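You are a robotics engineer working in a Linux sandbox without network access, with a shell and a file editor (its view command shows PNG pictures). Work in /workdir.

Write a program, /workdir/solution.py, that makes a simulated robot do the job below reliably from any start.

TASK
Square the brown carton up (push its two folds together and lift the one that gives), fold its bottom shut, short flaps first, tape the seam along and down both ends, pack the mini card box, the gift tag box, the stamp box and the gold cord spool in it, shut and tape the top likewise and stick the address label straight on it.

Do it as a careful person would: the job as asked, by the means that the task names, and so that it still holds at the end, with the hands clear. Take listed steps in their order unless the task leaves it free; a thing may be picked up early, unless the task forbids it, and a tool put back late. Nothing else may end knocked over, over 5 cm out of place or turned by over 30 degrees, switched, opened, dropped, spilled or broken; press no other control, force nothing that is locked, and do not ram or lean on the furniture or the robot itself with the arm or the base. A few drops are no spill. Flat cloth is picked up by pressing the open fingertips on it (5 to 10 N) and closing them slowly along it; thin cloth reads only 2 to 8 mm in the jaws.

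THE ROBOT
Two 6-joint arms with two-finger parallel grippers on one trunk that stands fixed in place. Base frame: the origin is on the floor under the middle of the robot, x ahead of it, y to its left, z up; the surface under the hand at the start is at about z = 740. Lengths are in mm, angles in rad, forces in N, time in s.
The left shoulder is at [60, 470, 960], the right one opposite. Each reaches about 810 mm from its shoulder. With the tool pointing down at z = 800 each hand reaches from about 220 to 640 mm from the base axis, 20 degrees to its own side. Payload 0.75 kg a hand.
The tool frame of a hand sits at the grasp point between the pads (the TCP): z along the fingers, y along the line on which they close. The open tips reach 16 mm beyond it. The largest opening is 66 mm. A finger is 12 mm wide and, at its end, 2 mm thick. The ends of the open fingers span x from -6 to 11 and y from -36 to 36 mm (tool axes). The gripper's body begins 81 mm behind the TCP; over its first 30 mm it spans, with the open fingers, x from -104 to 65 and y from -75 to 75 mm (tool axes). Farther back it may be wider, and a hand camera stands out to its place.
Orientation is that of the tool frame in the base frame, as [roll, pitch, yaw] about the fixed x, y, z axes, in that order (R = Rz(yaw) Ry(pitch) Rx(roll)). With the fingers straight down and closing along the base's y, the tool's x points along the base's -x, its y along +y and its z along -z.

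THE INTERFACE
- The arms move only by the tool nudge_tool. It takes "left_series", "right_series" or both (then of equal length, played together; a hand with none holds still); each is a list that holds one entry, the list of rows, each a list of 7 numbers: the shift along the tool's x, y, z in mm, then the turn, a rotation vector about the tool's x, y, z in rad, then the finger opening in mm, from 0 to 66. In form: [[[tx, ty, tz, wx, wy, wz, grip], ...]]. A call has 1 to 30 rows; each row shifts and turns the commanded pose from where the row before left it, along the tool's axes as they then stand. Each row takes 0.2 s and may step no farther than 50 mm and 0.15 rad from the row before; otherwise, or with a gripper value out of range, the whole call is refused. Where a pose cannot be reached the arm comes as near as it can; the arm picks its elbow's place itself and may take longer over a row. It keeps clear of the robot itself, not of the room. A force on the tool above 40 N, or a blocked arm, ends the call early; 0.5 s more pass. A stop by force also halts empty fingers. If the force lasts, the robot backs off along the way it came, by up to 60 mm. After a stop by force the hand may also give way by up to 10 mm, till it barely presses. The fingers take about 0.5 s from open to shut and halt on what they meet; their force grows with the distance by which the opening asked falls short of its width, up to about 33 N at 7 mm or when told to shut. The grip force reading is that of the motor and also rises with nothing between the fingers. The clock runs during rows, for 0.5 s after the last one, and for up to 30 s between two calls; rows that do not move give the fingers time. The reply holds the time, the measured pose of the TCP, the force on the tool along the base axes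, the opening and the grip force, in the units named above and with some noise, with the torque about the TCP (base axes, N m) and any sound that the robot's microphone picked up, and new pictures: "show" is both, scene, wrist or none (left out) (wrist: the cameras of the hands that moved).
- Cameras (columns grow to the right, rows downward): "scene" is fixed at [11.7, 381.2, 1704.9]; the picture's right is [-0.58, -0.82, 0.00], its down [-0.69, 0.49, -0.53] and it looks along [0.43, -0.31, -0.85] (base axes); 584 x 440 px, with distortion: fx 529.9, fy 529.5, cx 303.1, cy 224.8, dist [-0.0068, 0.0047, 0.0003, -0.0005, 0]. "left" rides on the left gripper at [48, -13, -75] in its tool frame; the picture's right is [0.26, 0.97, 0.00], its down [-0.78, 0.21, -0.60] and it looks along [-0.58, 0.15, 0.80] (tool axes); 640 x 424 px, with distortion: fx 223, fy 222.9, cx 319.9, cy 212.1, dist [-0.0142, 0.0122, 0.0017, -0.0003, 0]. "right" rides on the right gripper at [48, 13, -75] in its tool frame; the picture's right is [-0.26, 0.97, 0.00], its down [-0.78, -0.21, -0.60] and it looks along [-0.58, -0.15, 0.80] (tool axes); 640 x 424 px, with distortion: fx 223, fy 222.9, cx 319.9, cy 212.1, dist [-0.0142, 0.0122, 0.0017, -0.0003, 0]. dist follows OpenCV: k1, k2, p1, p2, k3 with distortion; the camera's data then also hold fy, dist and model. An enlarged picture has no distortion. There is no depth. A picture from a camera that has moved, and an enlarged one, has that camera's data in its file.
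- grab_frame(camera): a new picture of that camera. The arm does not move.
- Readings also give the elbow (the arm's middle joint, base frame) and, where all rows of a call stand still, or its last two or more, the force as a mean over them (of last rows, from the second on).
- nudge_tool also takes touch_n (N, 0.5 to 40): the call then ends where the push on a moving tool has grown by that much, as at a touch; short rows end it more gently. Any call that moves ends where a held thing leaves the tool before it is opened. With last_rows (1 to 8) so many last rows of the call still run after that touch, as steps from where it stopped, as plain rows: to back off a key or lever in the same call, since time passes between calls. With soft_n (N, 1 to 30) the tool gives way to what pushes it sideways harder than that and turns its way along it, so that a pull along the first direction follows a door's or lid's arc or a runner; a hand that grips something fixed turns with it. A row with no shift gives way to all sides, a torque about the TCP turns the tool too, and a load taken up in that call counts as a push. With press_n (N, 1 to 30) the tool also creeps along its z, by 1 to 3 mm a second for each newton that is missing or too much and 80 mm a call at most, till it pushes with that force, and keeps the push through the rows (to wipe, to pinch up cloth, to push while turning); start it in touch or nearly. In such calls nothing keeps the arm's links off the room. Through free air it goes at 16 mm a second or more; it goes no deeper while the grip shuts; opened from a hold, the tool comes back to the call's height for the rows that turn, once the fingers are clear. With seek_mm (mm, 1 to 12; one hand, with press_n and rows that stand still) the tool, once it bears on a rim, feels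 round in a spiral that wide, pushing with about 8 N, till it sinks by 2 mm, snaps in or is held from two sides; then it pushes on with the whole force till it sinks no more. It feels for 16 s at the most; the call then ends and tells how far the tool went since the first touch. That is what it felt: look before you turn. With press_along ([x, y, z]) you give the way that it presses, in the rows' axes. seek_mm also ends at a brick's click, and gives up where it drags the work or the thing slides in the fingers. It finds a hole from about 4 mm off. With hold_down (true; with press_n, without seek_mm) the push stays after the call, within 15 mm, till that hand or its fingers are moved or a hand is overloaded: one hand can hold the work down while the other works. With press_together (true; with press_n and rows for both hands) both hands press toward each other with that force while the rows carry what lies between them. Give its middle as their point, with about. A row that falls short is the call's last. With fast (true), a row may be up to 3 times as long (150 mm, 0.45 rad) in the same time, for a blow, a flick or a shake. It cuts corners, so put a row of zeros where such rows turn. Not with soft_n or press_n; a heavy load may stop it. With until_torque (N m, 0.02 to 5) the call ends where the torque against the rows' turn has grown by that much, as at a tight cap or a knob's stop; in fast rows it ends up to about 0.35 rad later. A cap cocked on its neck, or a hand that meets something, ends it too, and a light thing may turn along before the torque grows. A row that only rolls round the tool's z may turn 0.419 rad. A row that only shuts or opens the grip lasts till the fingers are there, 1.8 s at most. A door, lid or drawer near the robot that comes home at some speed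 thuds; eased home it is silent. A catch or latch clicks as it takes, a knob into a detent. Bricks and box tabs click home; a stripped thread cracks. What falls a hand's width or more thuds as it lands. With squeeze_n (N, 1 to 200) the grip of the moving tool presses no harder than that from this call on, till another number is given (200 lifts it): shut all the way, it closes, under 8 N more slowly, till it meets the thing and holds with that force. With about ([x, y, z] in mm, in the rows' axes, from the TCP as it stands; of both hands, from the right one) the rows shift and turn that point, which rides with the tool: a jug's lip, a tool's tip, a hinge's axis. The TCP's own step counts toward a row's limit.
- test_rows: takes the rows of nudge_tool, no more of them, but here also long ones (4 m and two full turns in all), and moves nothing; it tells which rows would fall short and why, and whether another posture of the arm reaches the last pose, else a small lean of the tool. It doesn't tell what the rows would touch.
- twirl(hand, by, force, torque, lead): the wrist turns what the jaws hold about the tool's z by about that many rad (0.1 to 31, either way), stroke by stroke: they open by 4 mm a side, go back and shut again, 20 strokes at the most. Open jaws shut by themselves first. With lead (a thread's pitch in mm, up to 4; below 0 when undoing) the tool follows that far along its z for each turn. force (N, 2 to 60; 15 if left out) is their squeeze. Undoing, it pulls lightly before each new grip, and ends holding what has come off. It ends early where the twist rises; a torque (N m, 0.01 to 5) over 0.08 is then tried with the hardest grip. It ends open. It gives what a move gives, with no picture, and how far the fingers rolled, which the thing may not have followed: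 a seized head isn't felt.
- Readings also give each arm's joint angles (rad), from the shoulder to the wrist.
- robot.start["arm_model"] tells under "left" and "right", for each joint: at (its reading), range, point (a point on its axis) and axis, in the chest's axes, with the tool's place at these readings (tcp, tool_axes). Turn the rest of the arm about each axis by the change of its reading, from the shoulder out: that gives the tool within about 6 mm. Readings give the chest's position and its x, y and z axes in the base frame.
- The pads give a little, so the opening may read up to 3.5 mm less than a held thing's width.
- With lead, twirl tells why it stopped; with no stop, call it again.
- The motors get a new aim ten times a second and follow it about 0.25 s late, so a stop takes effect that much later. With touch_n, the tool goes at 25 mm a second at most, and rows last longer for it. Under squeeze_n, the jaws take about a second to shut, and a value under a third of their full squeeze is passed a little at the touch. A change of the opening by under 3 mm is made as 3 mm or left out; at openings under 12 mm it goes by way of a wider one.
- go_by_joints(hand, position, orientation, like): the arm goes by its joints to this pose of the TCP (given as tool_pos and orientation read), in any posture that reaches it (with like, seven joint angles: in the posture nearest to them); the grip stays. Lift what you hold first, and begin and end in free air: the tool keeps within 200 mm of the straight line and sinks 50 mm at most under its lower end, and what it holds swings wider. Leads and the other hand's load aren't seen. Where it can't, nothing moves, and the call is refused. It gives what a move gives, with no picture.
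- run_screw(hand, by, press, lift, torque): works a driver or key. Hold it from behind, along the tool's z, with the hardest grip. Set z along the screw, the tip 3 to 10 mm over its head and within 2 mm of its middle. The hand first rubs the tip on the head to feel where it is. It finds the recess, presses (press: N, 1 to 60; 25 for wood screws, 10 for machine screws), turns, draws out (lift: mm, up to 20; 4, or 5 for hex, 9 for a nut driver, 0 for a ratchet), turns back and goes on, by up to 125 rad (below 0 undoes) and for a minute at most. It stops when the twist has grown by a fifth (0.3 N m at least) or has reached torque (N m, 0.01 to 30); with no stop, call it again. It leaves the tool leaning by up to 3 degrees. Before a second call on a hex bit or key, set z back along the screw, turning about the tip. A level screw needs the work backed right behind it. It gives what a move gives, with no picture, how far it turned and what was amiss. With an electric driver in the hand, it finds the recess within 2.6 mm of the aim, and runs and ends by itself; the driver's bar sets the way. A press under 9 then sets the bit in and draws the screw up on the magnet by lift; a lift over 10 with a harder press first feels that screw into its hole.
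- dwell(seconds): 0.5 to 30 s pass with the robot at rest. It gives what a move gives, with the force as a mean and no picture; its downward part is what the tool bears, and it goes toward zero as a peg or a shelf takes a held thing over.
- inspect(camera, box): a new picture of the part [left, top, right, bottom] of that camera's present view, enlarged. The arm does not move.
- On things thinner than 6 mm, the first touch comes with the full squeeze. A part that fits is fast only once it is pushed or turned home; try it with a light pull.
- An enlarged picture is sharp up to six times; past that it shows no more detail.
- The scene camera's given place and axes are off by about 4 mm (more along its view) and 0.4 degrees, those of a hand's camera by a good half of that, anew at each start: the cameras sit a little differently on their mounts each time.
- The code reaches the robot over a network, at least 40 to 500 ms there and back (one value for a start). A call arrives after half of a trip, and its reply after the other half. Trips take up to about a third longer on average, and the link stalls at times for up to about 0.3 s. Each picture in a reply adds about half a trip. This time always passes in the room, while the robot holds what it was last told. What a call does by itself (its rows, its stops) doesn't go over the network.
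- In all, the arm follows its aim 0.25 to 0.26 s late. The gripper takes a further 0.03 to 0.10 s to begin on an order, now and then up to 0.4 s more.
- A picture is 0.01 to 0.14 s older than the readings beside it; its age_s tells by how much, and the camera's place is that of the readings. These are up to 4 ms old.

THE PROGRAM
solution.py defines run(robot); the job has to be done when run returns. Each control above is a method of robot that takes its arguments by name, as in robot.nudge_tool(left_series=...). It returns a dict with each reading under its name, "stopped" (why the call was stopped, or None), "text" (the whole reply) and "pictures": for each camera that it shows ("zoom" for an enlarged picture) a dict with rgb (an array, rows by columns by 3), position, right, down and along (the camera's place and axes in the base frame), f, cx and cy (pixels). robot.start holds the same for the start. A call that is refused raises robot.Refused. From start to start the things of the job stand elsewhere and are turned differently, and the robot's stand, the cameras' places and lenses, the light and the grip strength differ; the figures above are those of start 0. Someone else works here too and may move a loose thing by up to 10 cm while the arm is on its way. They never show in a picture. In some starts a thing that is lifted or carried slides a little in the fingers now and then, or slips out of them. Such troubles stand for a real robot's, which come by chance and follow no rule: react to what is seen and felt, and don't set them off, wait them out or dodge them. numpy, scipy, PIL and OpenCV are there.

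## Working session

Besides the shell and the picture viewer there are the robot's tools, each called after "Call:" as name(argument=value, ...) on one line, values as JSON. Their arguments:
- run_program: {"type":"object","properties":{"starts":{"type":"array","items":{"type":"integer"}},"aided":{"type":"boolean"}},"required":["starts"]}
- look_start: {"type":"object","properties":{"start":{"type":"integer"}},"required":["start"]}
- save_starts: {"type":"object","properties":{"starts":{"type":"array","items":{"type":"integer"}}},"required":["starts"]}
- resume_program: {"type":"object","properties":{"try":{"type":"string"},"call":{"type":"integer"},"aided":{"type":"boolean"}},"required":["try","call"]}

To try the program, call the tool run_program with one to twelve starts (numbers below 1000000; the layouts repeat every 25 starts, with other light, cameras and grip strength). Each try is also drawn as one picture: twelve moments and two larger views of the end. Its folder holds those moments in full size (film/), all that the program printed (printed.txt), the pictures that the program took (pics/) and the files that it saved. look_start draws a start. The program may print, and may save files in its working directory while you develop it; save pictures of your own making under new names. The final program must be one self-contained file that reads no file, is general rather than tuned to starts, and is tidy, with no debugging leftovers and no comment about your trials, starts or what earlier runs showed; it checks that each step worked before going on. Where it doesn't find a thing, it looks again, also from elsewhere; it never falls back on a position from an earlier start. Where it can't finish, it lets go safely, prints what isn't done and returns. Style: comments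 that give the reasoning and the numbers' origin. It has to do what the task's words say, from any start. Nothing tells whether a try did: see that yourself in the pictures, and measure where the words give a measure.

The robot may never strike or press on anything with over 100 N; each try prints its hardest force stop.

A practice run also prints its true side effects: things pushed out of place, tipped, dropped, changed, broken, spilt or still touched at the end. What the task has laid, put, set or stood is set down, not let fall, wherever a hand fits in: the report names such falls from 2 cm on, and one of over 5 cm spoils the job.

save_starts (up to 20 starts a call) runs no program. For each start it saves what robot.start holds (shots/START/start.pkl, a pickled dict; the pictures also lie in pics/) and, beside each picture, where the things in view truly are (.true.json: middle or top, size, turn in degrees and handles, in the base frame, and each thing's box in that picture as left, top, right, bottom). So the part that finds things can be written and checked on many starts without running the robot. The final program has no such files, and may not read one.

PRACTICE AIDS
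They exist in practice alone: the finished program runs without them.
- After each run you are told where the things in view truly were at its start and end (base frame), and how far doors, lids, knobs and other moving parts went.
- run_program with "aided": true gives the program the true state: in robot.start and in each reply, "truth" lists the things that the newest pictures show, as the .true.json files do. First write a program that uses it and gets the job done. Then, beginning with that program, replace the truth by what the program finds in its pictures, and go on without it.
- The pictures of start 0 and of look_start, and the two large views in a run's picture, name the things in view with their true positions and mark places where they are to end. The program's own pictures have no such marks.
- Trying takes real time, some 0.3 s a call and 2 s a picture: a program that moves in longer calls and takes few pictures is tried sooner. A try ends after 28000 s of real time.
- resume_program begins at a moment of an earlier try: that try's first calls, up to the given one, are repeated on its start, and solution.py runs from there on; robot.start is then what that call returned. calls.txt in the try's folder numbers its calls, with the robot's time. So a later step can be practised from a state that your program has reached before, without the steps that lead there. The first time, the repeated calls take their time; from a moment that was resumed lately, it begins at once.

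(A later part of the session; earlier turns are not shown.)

```bash
cd /workdir && ls src && wc -l src/*.py && cat b.sh && cat ed.py
```

```text
a_geom.py
b_kin.py
c_rig.py
d_cal.py
e_plan.py
f_things.py
g_see.py
h_job.py
main_std.txt
x_cal.py
x_dev.py
x_exp.py
x_main.py
x_sag.py
x_truth.py
   107 src/a_geom.py
    89 src/b_kin.py
   260 src/c_rig.py
   165 src/d_cal.py
   198 src/e_plan.py
   160 src/f_things.py
   280 src/g_see.py
   847 src/h_job.py
    34 src/x_cal.py
    74 src/x_dev.py
    34 src/x_exp.py
    13 src/x_main.py
    32 src/x_sag.py
   104 src/x_truth.py
  2397 total
python3 build.py a_geom.py b_kin.py c_rig.py d_cal.py e_plan.py f_things.py h_job.py x_dev.py x_truth.py x_exp.py x_main.py
# tiny editing helper: exec(open('ed.py').read()); op('src/x.py'); rep(a,b); swap(a,b,new); wr()
def op(p):
    global s,_p
    _p=p; s=open('/workdir/'+p).read()
def wr(): open('/workdir/'+_p,'w').write(s)
def rep(a,b,n=1):
    global s
    assert s.count(a)>=1,a
    s=s.replace(a,b) if n==0 else s.replace(a,b,n)
def swap(a,b,new):
    global s
    i=s.index(a); j=s.index(b,i) if b else len(s); s=s[:i]+new+s[j:]
```

```bash
cd /workdir && cat src/f_things.py
```

```text
# ---------------------------------------------------------------------------
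# The things. Their sizes were measured in enlarged pictures.
# ---------------------------------------------------------------------------
BOARD = 3.5
LONG, SHORT, FLAP = 220.0, 160.0, 80.0
WALL_HALF = (47.0, 50.5)        # half height of the short and of the long walls: the long flaps shut over the short ones


class Carton:
    """Four walls round the z axis of the frame T: 0 and 2 are the short ones, at +x and -x, 1 and 3 the long ones.

    skew is the angle between neighbouring walls (90 degrees when square). folds[end, wall] is how far a flap is
    folded in; end 0 is at +z, and that is always the end being worked on.
    """

    def __init__(self, T, skew, folds):
        self.T, self.skew, self.folds = T, skew, np.array(folds, float)

    def but(self, T=None, skew=None, folds=None):
        """A copy with these changes; folds gives new angles of end 0 by wall."""
        other = Carton(self.T if T is None else T, self.skew if skew is None else skew, self.folds)
        for wall, angle in (folds or {}).items():
            other.folds[0, wall] = angle
        return other

    def upended(self):
        """The same carton with its ends' numbers swapped, by half a turn of the frame about x."""
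        return Carton(self.T @ pose(R=rx(np.pi)), np.pi - self.skew, self.folds[::-1][:, [0, 3, 2, 1]])

    def sheared(self, skew, held):
        """The carton at another skew, with this wall where it was."""
        other = self.but(skew=skew)
        return other.but(T=self.wall(held) @ inv(other.wall(held)) @ other.T)

    def wall(self, i):
        """Frame in the middle of a wall's board: x points outward, y along the wall."""
        R = rz((self.skew - np.pi / 2, np.pi / 2)[i % 2] + np.pi * (i // 2))
        middle = (LONG / 2 * X, SHORT / 2 * level(self.skew))[i % 2] * (1, -1)[i // 2]
        return self.T @ pose(middle + R[:, 0] * BOARD / 2, R)

    def flap(self, i, angle=None, end=0):
        """Frame in the middle of a flap's fold: x points out of its outer face, z to its free edge."""
        angle = self.folds[end, i] if angle is None else angle
        return self.wall(i) @ pose(R=rx(np.pi * end)) @ pose(WALL_HALF[i % 2] * Z, ry(-angle))

    def boxes(self, stubs=()):
        """Walls and flaps; of the flaps of end 0 that are named in stubs, which a hand works on, only the inner half."""
        plates = []
        for i in range(4):
            half = (SHORT, LONG)[i % 2] / 2
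            plates.append((self.wall(i), np.array([BOARD / 2, half, WALL_HALF[i % 2]])))
            plates += [box(self.flap(i, end=end), [-BOARD / 2, BOARD - half, 0], [BOARD / 2, half - BOARD, FLAP / (1 + (end == 0 and i in stubs))])
                       for end in (0, 1)]
        return plates

    def outline(self):
        return box_corners(self.boxes())

    def middle(self):
        """Middle of gravity."""
        plates = self.boxes()
        return np.average([T[:3, 3] for T, _ in plates], 0, [half.prod() for _, half in plates])

    def floor(self):
        """Frame on the table under the wall that the carton lies on: x along it, y toward the top flaps."""
        return pose([*self.wall(3)[:2, 3], TABLE], rz(heading(self.T[:3, 0])))

    def on_table(self, clear=0.0):
        return self.but(T=shifted(self.T, (TABLE + clear - self.outline()[:, 2].min()) * Z))


def lying_carton(floor, skew, folds=np.zeros((2, 4))):
    """The carton on a long wall, bottom flaps toward the robot."""
    return Carton(floor @ pose(SHORT / 2 * np.array([np.cos(skew), 0, np.sin(skew)]) + BOARD * Z, rx(np.pi / 2)), skew, folds)


# The tape gun's frame: origin in the middle of its roller, x from the handle to the roller, z along the roller,
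# upward as it lies on its side.
ROLLER = 11.8
GUN_HEIGHT = 30.0
GUN_ROLL = np.array([-104.5, 58.5, 0])


def gun_boxes(G):
    roll = [box(G @ pose(GUN_ROLL, rz(a * DEG)), [-54, -22, -30], [54, 22, 28]) for a in (0, 45, 90, 135)]
    return roll + [box(G, [-60, -14, -30], [13, 40, 26]), box(G, [-302, 19, -19], [-140, 43, 17])]


def gun_balls():
    """As hand_balls, in the gun's frame; the roller itself is left out, since it is meant to touch."""
    rim = [(*(GUN_ROLL + 40 * level(a))[:2], z, 15, 6) for a in np.arange(8) * np.pi / 4 for z in (-15, 14)]
    return np.array(rim + [(x, 31, 0, 19, 8) for x in (-200, -230, -260, -285)] + [(-38, 12, z, 16, 2) for z in (-14, 10)], float)


GUN_TIP = np.array([-184.0, 31, -16])


def gun_grip(tilt):
    """The hand takes the handle just behind the roll, where the weight twists the grip least, leaning forward (degrees)."""
    return tip_pose(GUN_TIP + [0.7 * tilt, 0, 0], axes(ry(-tilt * DEG) @ -Z, y=-Y))


GUN_MIDDLE = np.array([-120.0, 50, 0])
GUN_HELD = np.array([-184.0, 31, -5])


def gun_pose(roller, elevation, way):
    """The gun upright, with its handle pointing along `way` and raised by the elevation (degrees)."""
    return pose(roller, axes(np.cross(Z, way), x=-np.cos(elevation * DEG) * way - np.sin(elevation * DEG) * Z))


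# Size of each of the goods, and its place in the carton: toward the left arm, across and above the floor. They
# are piled up at one end, so that the short flap at the other end has room to be creased.
GOODS = {"mini card box": ((120, 56, 34), (34, 38, 0)), "gift tag box": ((104, 54, 28), (36, -38, 0)),
         "stamp box": ((70, 48, 30), (35, 38, 34)), "gold cord spool": ((46, 46, 34), (35, -38, 28))}
ON_GOODS = 108      # degrees at which the other short flap comes to lie on the pile


def good_boxes(name, G):
    size = np.array(GOODS[name][0], float)
    return [box(G, -size / 2 * [1, 1, 0], size * [0.5, 0.5, 1])]


def good_balls(size):
    """As hand_balls, in the frame on the middle of a good's foot."""
    r = size[2] / 2
    return np.array([(x * (size[0] / 2 - r + 3), y * (size[1] / 2 - r + 3), r, r, 4) for x in (-1, 0, 1) for y in (-1, 1)])


LABEL = (114.0, 76.0)       # its frame lies on the middle of the edge that sticks out, with x along the label
FEEDER = [box(np.eye(4), [24, -60, -75], [142, 60, 0])]
TRAY = [box(np.eye(4), [-95, -135, 0], [95, 135, 10])]
ON_TRAY, ON_FEEDER = TABLE + 4, TABLE + 75


def spots(xs, ys, z):
    return np.array([(x, y, z) for x in xs for y in ys], float)


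def ring(middle, radius):
    return np.array([middle + radius * level(a) for a in np.arange(10) * np.pi / 5])


def box_looks(name, colour):
    x, y, z = GOODS[name][0]
    return good_boxes(name, np.eye(4)), {colour: spots(np.linspace(5 - x / 2, x / 2 - 5, 7), np.linspace(5 - y / 2, y / 2 - 5, 4), z)}


# How each thing looks, in its own frame: the solids whose edges show, and points on it or beside it by their colour.
LOOKS = {"mini card box": box_looks("mini card box", "blue"), "gift tag box": box_looks("gift tag box", "green"), "stamp box": box_looks("stamp box", "red"),
         "gold cord spool": ([cylinder(np.eye(4), *sizes) for sizes in ((23, 32, 34), (23, 0, 2), (20, 2, 32), (3.5, 30, 34.2))],
                             {"brown": ring(34 * Z, 14)}),
         "tray": (TRAY, {"grey": np.r_[spots((-84, 84), range(-120, 121, 30), 6), spots(range(-60, 61, 30), (-126, 126), 6)]}),
         "gun": ([cylinder(pose(GUN_ROLL), *sizes) for sizes in ((53.5, -24, 24), (36.5, 20, 25), (14, 20, 28))]
                 + [cylinder(np.eye(4), ROLLER, -25, 25), box(np.eye(4), [-299, 20.5, -15], [-164, 41.5, 13])],
                 {"red": np.r_[ring(GUN_ROLL + 25 * Z, 25), spots(range(-290, -170, 12), [31], 10)], "amber": ring(GUN_ROLL + 24 * Z, 46)}),
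         "label": ([box(np.eye(4), [0, -LABEL[1] / 2, 0], [LABEL[0], LABEL[1] / 2, 0.3])],
                   {"white": spots(np.linspace(6, LABEL[0] - 6, 6), (-33, -11, 11, 33), 0)})}
LOOKS["feeder"] = (LOOKS["label"][0] + FEEDER, LOOKS["label"][1] | {"dark": np.r_[spots(range(45, 136, 18), (-50, 50), 0), spots([130], (-25, 0, 25), 0)]})
```

```bash
cd /workdir && cat src/g_see.py
```

```text
# ---------------------------------------------------------------------------
# Seeing. The carton has nearly the table's colour, so things are measured by their edges: a model of boxes
# and cylinders is moved till its visible edges lie on edges in the pictures.
# ---------------------------------------------------------------------------
TURNS = 12      # directions into which edges are sorted
# Bounds on log(red / green) and on log(blue / green). The cameras' colour casts shift these by less than 0.1.
COLOURS = {"blue": (-9, -0.1, 0.2, 9), "green": (-9, -0.35, -9, -0.15), "red": (0.6, 9, -0.4, 9), "amber": (0.26, 0.7, -9, -0.52),
           "brown": (0.08, 0.36, -0.6, -0.17), "grey": (-0.22, 0.14, -0.16, 0.2), "white": (-0.2, 0.2, -0.17, 0.2), "dark": (-0.25, 0.16, -0.16, 0.25)}


def stroke(angle, reach):
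    """Filter that averages along a line."""
    v, u = np.mgrid[-reach:reach + 1, -reach:reach + 1]
    weight = np.maximum(0, 1 - np.abs(v * np.cos(angle) - u * np.sin(angle))) * (np.hypot(u, v) <= reach + 0.3)
    return (weight / weight.sum()).astype(np.float32)


def find_edges(rgb):
    """For each direction across an edge, the pixels on such edges. Wood grain and shadows are soft and are left out."""
    tone = cv2.GaussianBlur(np.sqrt(rgb.astype(np.float32) + 60), (0, 0), 0.7)
    tone -= cv2.GaussianBlur(tone, (0, 0), 2.2)
    du, dv = (cv2.Sobel(tone, -1, *order, scale=1 / 8) for order in ((1, 0), (0, 1)))
    angles = np.arange(TURNS) * np.pi / TURNS
    slopes = []
    for a in angles:
        slope = cv2.filter2D(cv2.addWeighted(du, np.cos(a), dv, np.sin(a), 0), -1, stroke(a + np.pi / 2, 5))
        slopes.append(cv2.sqrt(cv2.transform(slope * slope, np.ones((1, 3)))))
    steepest = np.max(slopes, 0)
    floor = np.maximum(np.maximum(0.7 * steepest, 0.45 * cv2.dilate(steepest, np.ones((7, 7)))), 2.2 * np.median(steepest[::4, ::4]))
    return [(slope >= cv2.dilate(slope, (stroke(a, 2) > 0.08).astype(np.uint8))) & (slope > floor) for a, slope in zip(angles, slopes)]


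class Sight:
    """A view made ready for fitting: how far each pixel is from an edge of each direction, and what the arms hide."""

    def __init__(self, view, arms):
        self.view = view
        self.apart = np.vstack([cv2.distanceTransform(np.uint8(~e), cv2.DIST_L2, cv2.DIST_MASK_PRECISE) for e in find_edges(view.rgb)]) ** 2
        self.depth = np.full(view.rgb.shape[:2], 1e4, np.float32)
        balls = np.vstack([np.c_[at(inv(view.T), middles[0]), radii] for middles, radii, _ in (arm_balls(arm, arm.q, arm.width, False) for arm in arms)])
        for x, y, z, radius in balls[np.argsort(-balls[:, 2])]:
            if z > radius + 10:
                spot = view.f * np.array([x, y]) / z + view.centre
                cv2.circle(self.depth, tuple(map(int, spot)), int(view.f * (1.15 * radius + 2) / z), z, -1)
        self.depth[:4] = self.depth[-4:] = self.depth[:, :4] = self.depth[:, -4:] = 0
        self.tone = np.log(cv2.GaussianBlur(view.rgb, (0, 0), 1.0).astype(np.float32) + 8)
        self.wood = np.median(np.r_[self.tone[self.coloured(self.tone, "brown"), 1], np.log(130)])

    def coloured(self, tone, colour):
        red, blue = tone[..., 0] - tone[..., 1], tone[..., 2] - tone[..., 1]
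        a, b, c, d = COLOURS[colour]
        like = (red > a) & (red < b) & (blue > c) & (blue < d)
        return like & ((tone[..., 1] > self.wood - 0.1) == (colour == "white")) if colour in ("white", "dark") else like

    def tones(self, P):
        return sample(self.tone, self.view.project(P))

    def shows(self, P):
        """Whether points are in the picture and not behind an arm."""
        return sample(self.depth, self.view.project(P)) > np.abs((P - self.view.eye) @ self.view.T[:3, 2])

    def normals(self, P, along):
        step = self.view.project(P + along) - self.view.project(P)
        angle = np.arctan2(step[:, 0], -step[:, 1])
        return np.c_[np.cos(angle), np.sin(angle)], np.round(angle / np.pi * TURNS) % TURNS

    def misses(self, P, normal, turn):
        """How far (mm) the points are from the nearest edge of their direction: across their own edge, and in all."""
        view = self.view
        uv = np.clip(view.project(P), 2, view.size - 3)
        uv[..., 1] += turn * view.size[1]
        before, behind = sample(self.apart, uv - normal), sample(self.apart, uv + normal)
        scale = np.maximum((P - view.eye) @ view.T[:3, 2], 1) / view.f
        return (before - behind) / 4 * scale, np.sqrt(np.maximum((before + behind) / 2 - 1.5, 0)) * scale


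def solid_edges(half, eye, step):
    """Points on the edges of a box, or on the rims and the outline of a cylinder, and their directions."""
    def spaced(reach):
        count = int(2 * reach / step + 0.5)
        return (np.arange(count) + 0.5) * 2 * reach / max(count, 1) - reach

    if len(half) == 3:
        rows = [(np.roll([s, a * half[k - 2], b * half[k - 1]], k), np.eye(3)[k]) for k in range(3) for a in (-1, 1) for b in (-1, 1) for s in spaced(half[k])]
    else:
        radius, height = half
        grazing = np.arccos(min(1.0, radius / np.hypot(*eye[:2])))
        rows = [(radius * level(a) + z * Z, level(a + np.pi / 2)) for a in spaced(np.pi * radius) / radius for z in (-height, height)]
        rows += [(radius * level(heading(eye) + a) + z * Z, Z) for a in (-grazing, grazing) for z in spaced(height)]
    return np.reshape(rows, (-1, 2, 3)).transpose(1, 0, 2)


def unhidden(P, eye, solids):
    """Whether the eye sees the points past the solids, which count as 0.4 mm smaller so as not to hide their own edges."""
    free = np.ones(len(P), bool)
    for T, half in solids:
        p, half = at(inv(T), P), np.maximum(half - 0.4, 0.02)
        d = at(inv(T), eye) - p + 1e-6
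        flat = slice(0 if len(half) == 3 else -1, None)
        middle, reach = -p[:, flat] / d[:, flat], half[flat] / np.abs(d[:, flat])
        enter, leave = (middle - reach).max(1), (middle + reach).min(1)
        if len(half) == 2:
            square = (d[:, :2] ** 2).sum(1)
            middle = -(p[:, :2] * d[:, :2]).sum(1) / square
            reach = np.sqrt(np.maximum(middle ** 2 - ((p[:, :2] ** 2).sum(1) - half[0] ** 2) / square, 0))
            enter, leave = np.maximum(enter, middle - reach), np.minimum(leave, middle + reach)
        free &= np.maximum(enter, 0) >= np.minimum(leave, 1)
    return free


class Outline:
    """The edges of some solids that one sight shows past the solids in `screens`."""

    def __init__(self, sight, solids, screens, step):
        eye = sight.view.eye
        pieces = [solid_edges(half, at(inv(T), eye), step) for T, half in solids]
        self.sight, self.owner = sight, np.repeat(np.arange(len(solids)), [piece.shape[1] for piece in pieces])
        self.local, along = np.concatenate(pieces, 1)
        P = self.points(solids)
        along = np.einsum("nij,nj->ni", np.array([T[:3, :3] for T, _ in solids])[self.owner], along)
        seen = unhidden(P, eye, screens) & ((P - eye) @ sight.view.T[:3, 2] > 20)
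        self.owner, self.local, self.P = self.owner[seen], self.local[seen], P[seen]
        self.normal, self.turn = sight.normals(self.P, along[seen])

    def points(self, solids):
        frames = np.array([T for T, _ in solids])[self.owner]
        return np.einsum("nij,nj->ni", frames[:, :3, :3], self.local) + frames[:, :3, 3]

    def across(self):
        """The directions in which the points have to move by 1 mm to cross their edges by 1 mm in the picture."""
        view = self.sight.view
        slant = ((view.project(self.P) - view.centre) * self.normal).sum(1) / view.f
        return np.c_[self.normal, -slant] @ view.T[:3, :3].T

    def hits(self, P=None, within=1.5):
        """For each point, whether it is in view, and how well (0 to 1) it lies on an edge."""
        P = self.P if P is None else P
        shown = self.sight.shows(P)
        return shown, shown * np.exp(-0.5 * (self.sight.misses(P, self.normal, self.turn)[1] / within) ** 2)

    def score(self, P=None, within=1.5):
        """Points on edges, less what chance would give."""
        shown, hit = self.hits(P, within)
        return (hit - (0.17 + 0.04 * within) * shown).sum(-1)


def fit(sights, shape, spread, others, step=6.0, tries=400):
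    """The numbers x, each about as large as its spread, for which the solids shape(x) best match the sights.

    Random tries are scored, and the best of them are drawn onto the nearest edges with ever less tolerance. With several
    sights, each may also be shifted by some 2 mm, which is what the calibration leaves.
    Returns x, the score, and the share of the visible edges that were found.
    """
    count, dice = len(spread), np.random.default_rng(0)
    spread = np.r_[spread, np.full(3 * len(sights), 2.0 if len(sights) > 1 else 0.01)]
    x = np.zeros(len(spread))       # in units of the spread
    for tolerances in ((10, 7, 5, 3.5, 2.5, 2), (4, 2.5, 1.8, 1.5, 1.5)):
        solids = shape((x * spread)[:count])
        nudged = [shape((x * spread)[:count] + 0.01 * change) for change in np.diag(spread[:count])]
        outlines, slopes = [Outline(sight, solids, solids + others, step) for sight in sights], []
        for k, outline in enumerate(outlines):
            slope = np.zeros((len(x),) + outline.P.shape)
            slope[:count] = [(outline.points(some) - outline.P) / 0.01 for some in nudged]
            slope[count + 3 * k:count + 3 * k + 3] = spread[-1] * np.eye(3)[:, None]
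            slopes.append(slope)
        base = np.r_[x[:count], 0 * x[count:]]

        def placed(xs):
            return [(outline, outline.P + np.tensordot(xs - base, slope, 1)) for outline, slope in zip(outlines, slopes)]

        def best(xs, number, within):
            return xs[np.argsort(0.5 * (xs ** 2).sum(1) - sum(outline.score(P, within) for outline, P in placed(xs)))[:number]]

        xs = x[None]
        if tries:
            xs = np.vstack([x, best(np.pad(dice.normal(size=(tries, count)), ((0, 0), (0, len(x) - count))), 15, 5.0)])
        J = np.vstack([np.einsum("kni,ni->nk", slope, outline.across()) for outline, slope in zip(outlines, slopes)])
        for tolerance in tolerances:
            across, apart, shown = np.concatenate([(*o.sight.misses(P, o.normal, o.turn), o.sight.shows(P)) for o, P in placed(xs)], -1)
            weighted = J.T * (shown / (1 + (apart / tolerance) ** 2) ** 2 / tolerance ** 2)[:, None]
            xs = xs + np.linalg.solve(weighted @ J + np.eye(len(x)), weighted @ across[..., None] - xs[..., None])[..., 0]
        x, tries = best(xs, 1, 1.5)[0], 0
    shown, hit = np.concatenate([outline.hits(P) for outline, P in placed(x)], 1)
    return (x * spread)[:count], sum(outline.score(P) for outline, P in placed(x)), hit.sum() / (shown.sum() + 5)


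def moved(T, x):
    """The frame shifted by x[:3] and turned by x[3:6] (degrees), along and about the base's axes."""
    return pose(T[:3, 3] + x[:3], rot(np.asarray(x[3:6]) * DEG) @ T[:3, :3])


def search(sights, T, solids, patches, reach, turns, others, step):
    """Frames at which a thing may be, the best first: T shifted along the table within the reach (x, y) and turned by one of
    the turns (degrees). Its solids, and its patches (points by colour), are given in its own frame."""
    grid = np.mgrid[-reach[0]:reach[0] + 1:5.0, -reach[1]:reach[1] + 1:5.0, :1].reshape(3, -1, 1).transpose(1, 2, 0)
    found = []
    for turn in turns:
        F = moved(T, [0, 0, 0, 0, 0, turn])
        like = np.mean([(sight.coloured(sight.tones(at(F, P) + grid), colour)).mean(-1) for sight in sights for colour, P in patches.items()], 0)
        near = like > 0.75 * like.max() - 1e-6
        outlines = [Outline(sight, placed(F, solids), placed(F, solids) + others, step) for sight in sights]
        like = like[near] + 2 * sum(o.score(o.P + grid[near], 4.0) for o in outlines) / (sum(len(o.P) for o in outlines) + 1)
        found.append((like.max(), shifted(F, grid[near][like.argmax(), 0])))
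    return [F for _, F in sorted(found, key=lambda pair: -pair[0])]


def colour_share(sights, T, patches, others):
    """The share of each patch that some sight shows in its colour, of what is in view; the least of these."""
    shares = []
    for colour, points in patches.items():
        P = at(T, points)
        shown = np.array([sight.shows(P) & unhidden(P, sight.view.eye, others) for sight in sights])
        right = shown & [sight.coloured(sight.tones(P), colour) for sight in sights]
        shares += [right.any(0).sum() / shown.any(0).sum()] if shown.any(0).mean() > 0.25 else []
    return min(shares, default=0.0)


def find(sights, looks, T, others, reach=None, turns=(0,)):
    """The frame of a thing that lies level, near T or searched for within the reach; None if it is not there."""
    solids, patches = looks
    fits = []
    for F in [T] if reach is None else search(sights, T, solids, patches, reach, turns, others, 10.0)[:2]:
        x, score, share = fit(sights, lambda x: placed(moved(F, x), solids), [5, 5, 2, 0.3, 0.3, 4], others)
        if share > 0.4 and colour_share(sights, moved(F, x), patches, others) > 0.45:
            fits.append((score, moved(F, x)))
    return max(fits, key=lambda pair: pair[0], default=(0, None))[1]


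def fit_carton(sights, guess, others):
    """The carton near the guess, its score and the share of its edges that were found."""
    def refined(carton, tries):
        def varied(x):
            return carton.but(T=moved(carton.T, x), skew=carton.skew + x[6] * DEG, folds=dict(enumerate(carton.folds[0] + x[7:] * DEG)))

        spread = [8, 8, 1, 0.2, 0.2, 3] + [0.3] * 5 if carton.skew < 4 * DEG else [8, 8, 3, 1, 1, 3, 4] + [0.3 if carton.taped[0] else 6] * 4
        x, score, share = fit(sights, lambda x: varied(x).solids(), spread, others, 12.0, tries)
        return varied(x), score, share

    carton, score, share = refined(guess, 400)
    # A flap may stand far from where it was expected, so each is tried at all its angles.
    angles = np.arange(-60, 140, 2.5) * DEG
    for wall in (1, 3, 0, 2) * (share > 0.3 and carton.skew > 45 * DEG and not carton.taped[0]):
        screens = others + [carton.plate(i, end=end) for i in range(4) for end in (0, 1) if (i, end) != (wall, 0)] + carton.walls()
        votes = np.zeros(len(angles))
        for sight in sights:
            outline = Outline(sight, [carton.plate(wall, a) for a in angles], screens, 24.0)
            shown, hit = outline.hits(within=2.5)
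            votes += np.bincount(outline.owner, hit - 0.3 * shown, len(angles))
        if votes.max() > 4 + votes[np.abs(angles - carton.folds[0, wall]) < 4 * DEG].max(initial=0):
            other = refined(carton.but(folds={wall: angles[votes.argmax()]}), 0)
            if other[1] > score + 12:
                carton, score, share = other
    return carton, score, share


def search_carton(sights, guesses, others, reach=(140, 140), turns=range(-42, 43, 6)):
    """As fit_carton, for a carton that is shaped like one of the guesses but may stand well off its place."""
    fits = []
    for guess in guesses:
        solids = placed(inv(guess.T), guess.solids())
        frames = search(sights, guess.T, solids, {"brown": [T[:3, 3] for T, _ in solids]}, reach, turns, others, 40.0)
        fits += [fit_carton(sights, guess.but(T=F), others) for F in frames[:2]]
    return max(fits, key=lambda found: found[1])


def tape_gaps(sights, carton, others):
    """Places along the seam of end 0, and 40 mm down both walls, at which tape is seen to be missing, and those out of view.
    The tape is yellower than the board beside it, in light and in shade."""
    top, end = WALL_HALF[1] + BOARD, LONG / 2 + BOARD
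    places = [(x, top + 1) for x in np.linspace(-104, 104, 15)] + [(s * (end + 1), top - down) for s in (-1, 1) for down in (14, 26, 38)]
    P = at(carton.T, [[x, y, z] for x, z in places for y in (-13, 13, -42, 42)])
    lead = np.full(len(places), -np.inf)
    for sight in sights:
        toward = at(inv(carton.T), sight.view.eye) - [[x, 0, z] for x, z in places]
        facing = np.array([d[2] if z > top else d[0] * np.sign(x) for d, (x, z) in zip(toward, places)]) > 0.25 * np.linalg.norm(toward, axis=1)
        shown = facing & (sight.shows(P) & unhidden(P, sight.view.eye, others)).reshape(-1, 4).all(1)
        yellow = (sight.tones(P) @ [1, 0, -1]).reshape(-1, 4)
        lead[shown] = np.maximum(lead, yellow[:, :2].min(1) - yellow[:, 2:].mean(1))[shown]
    return lead
```

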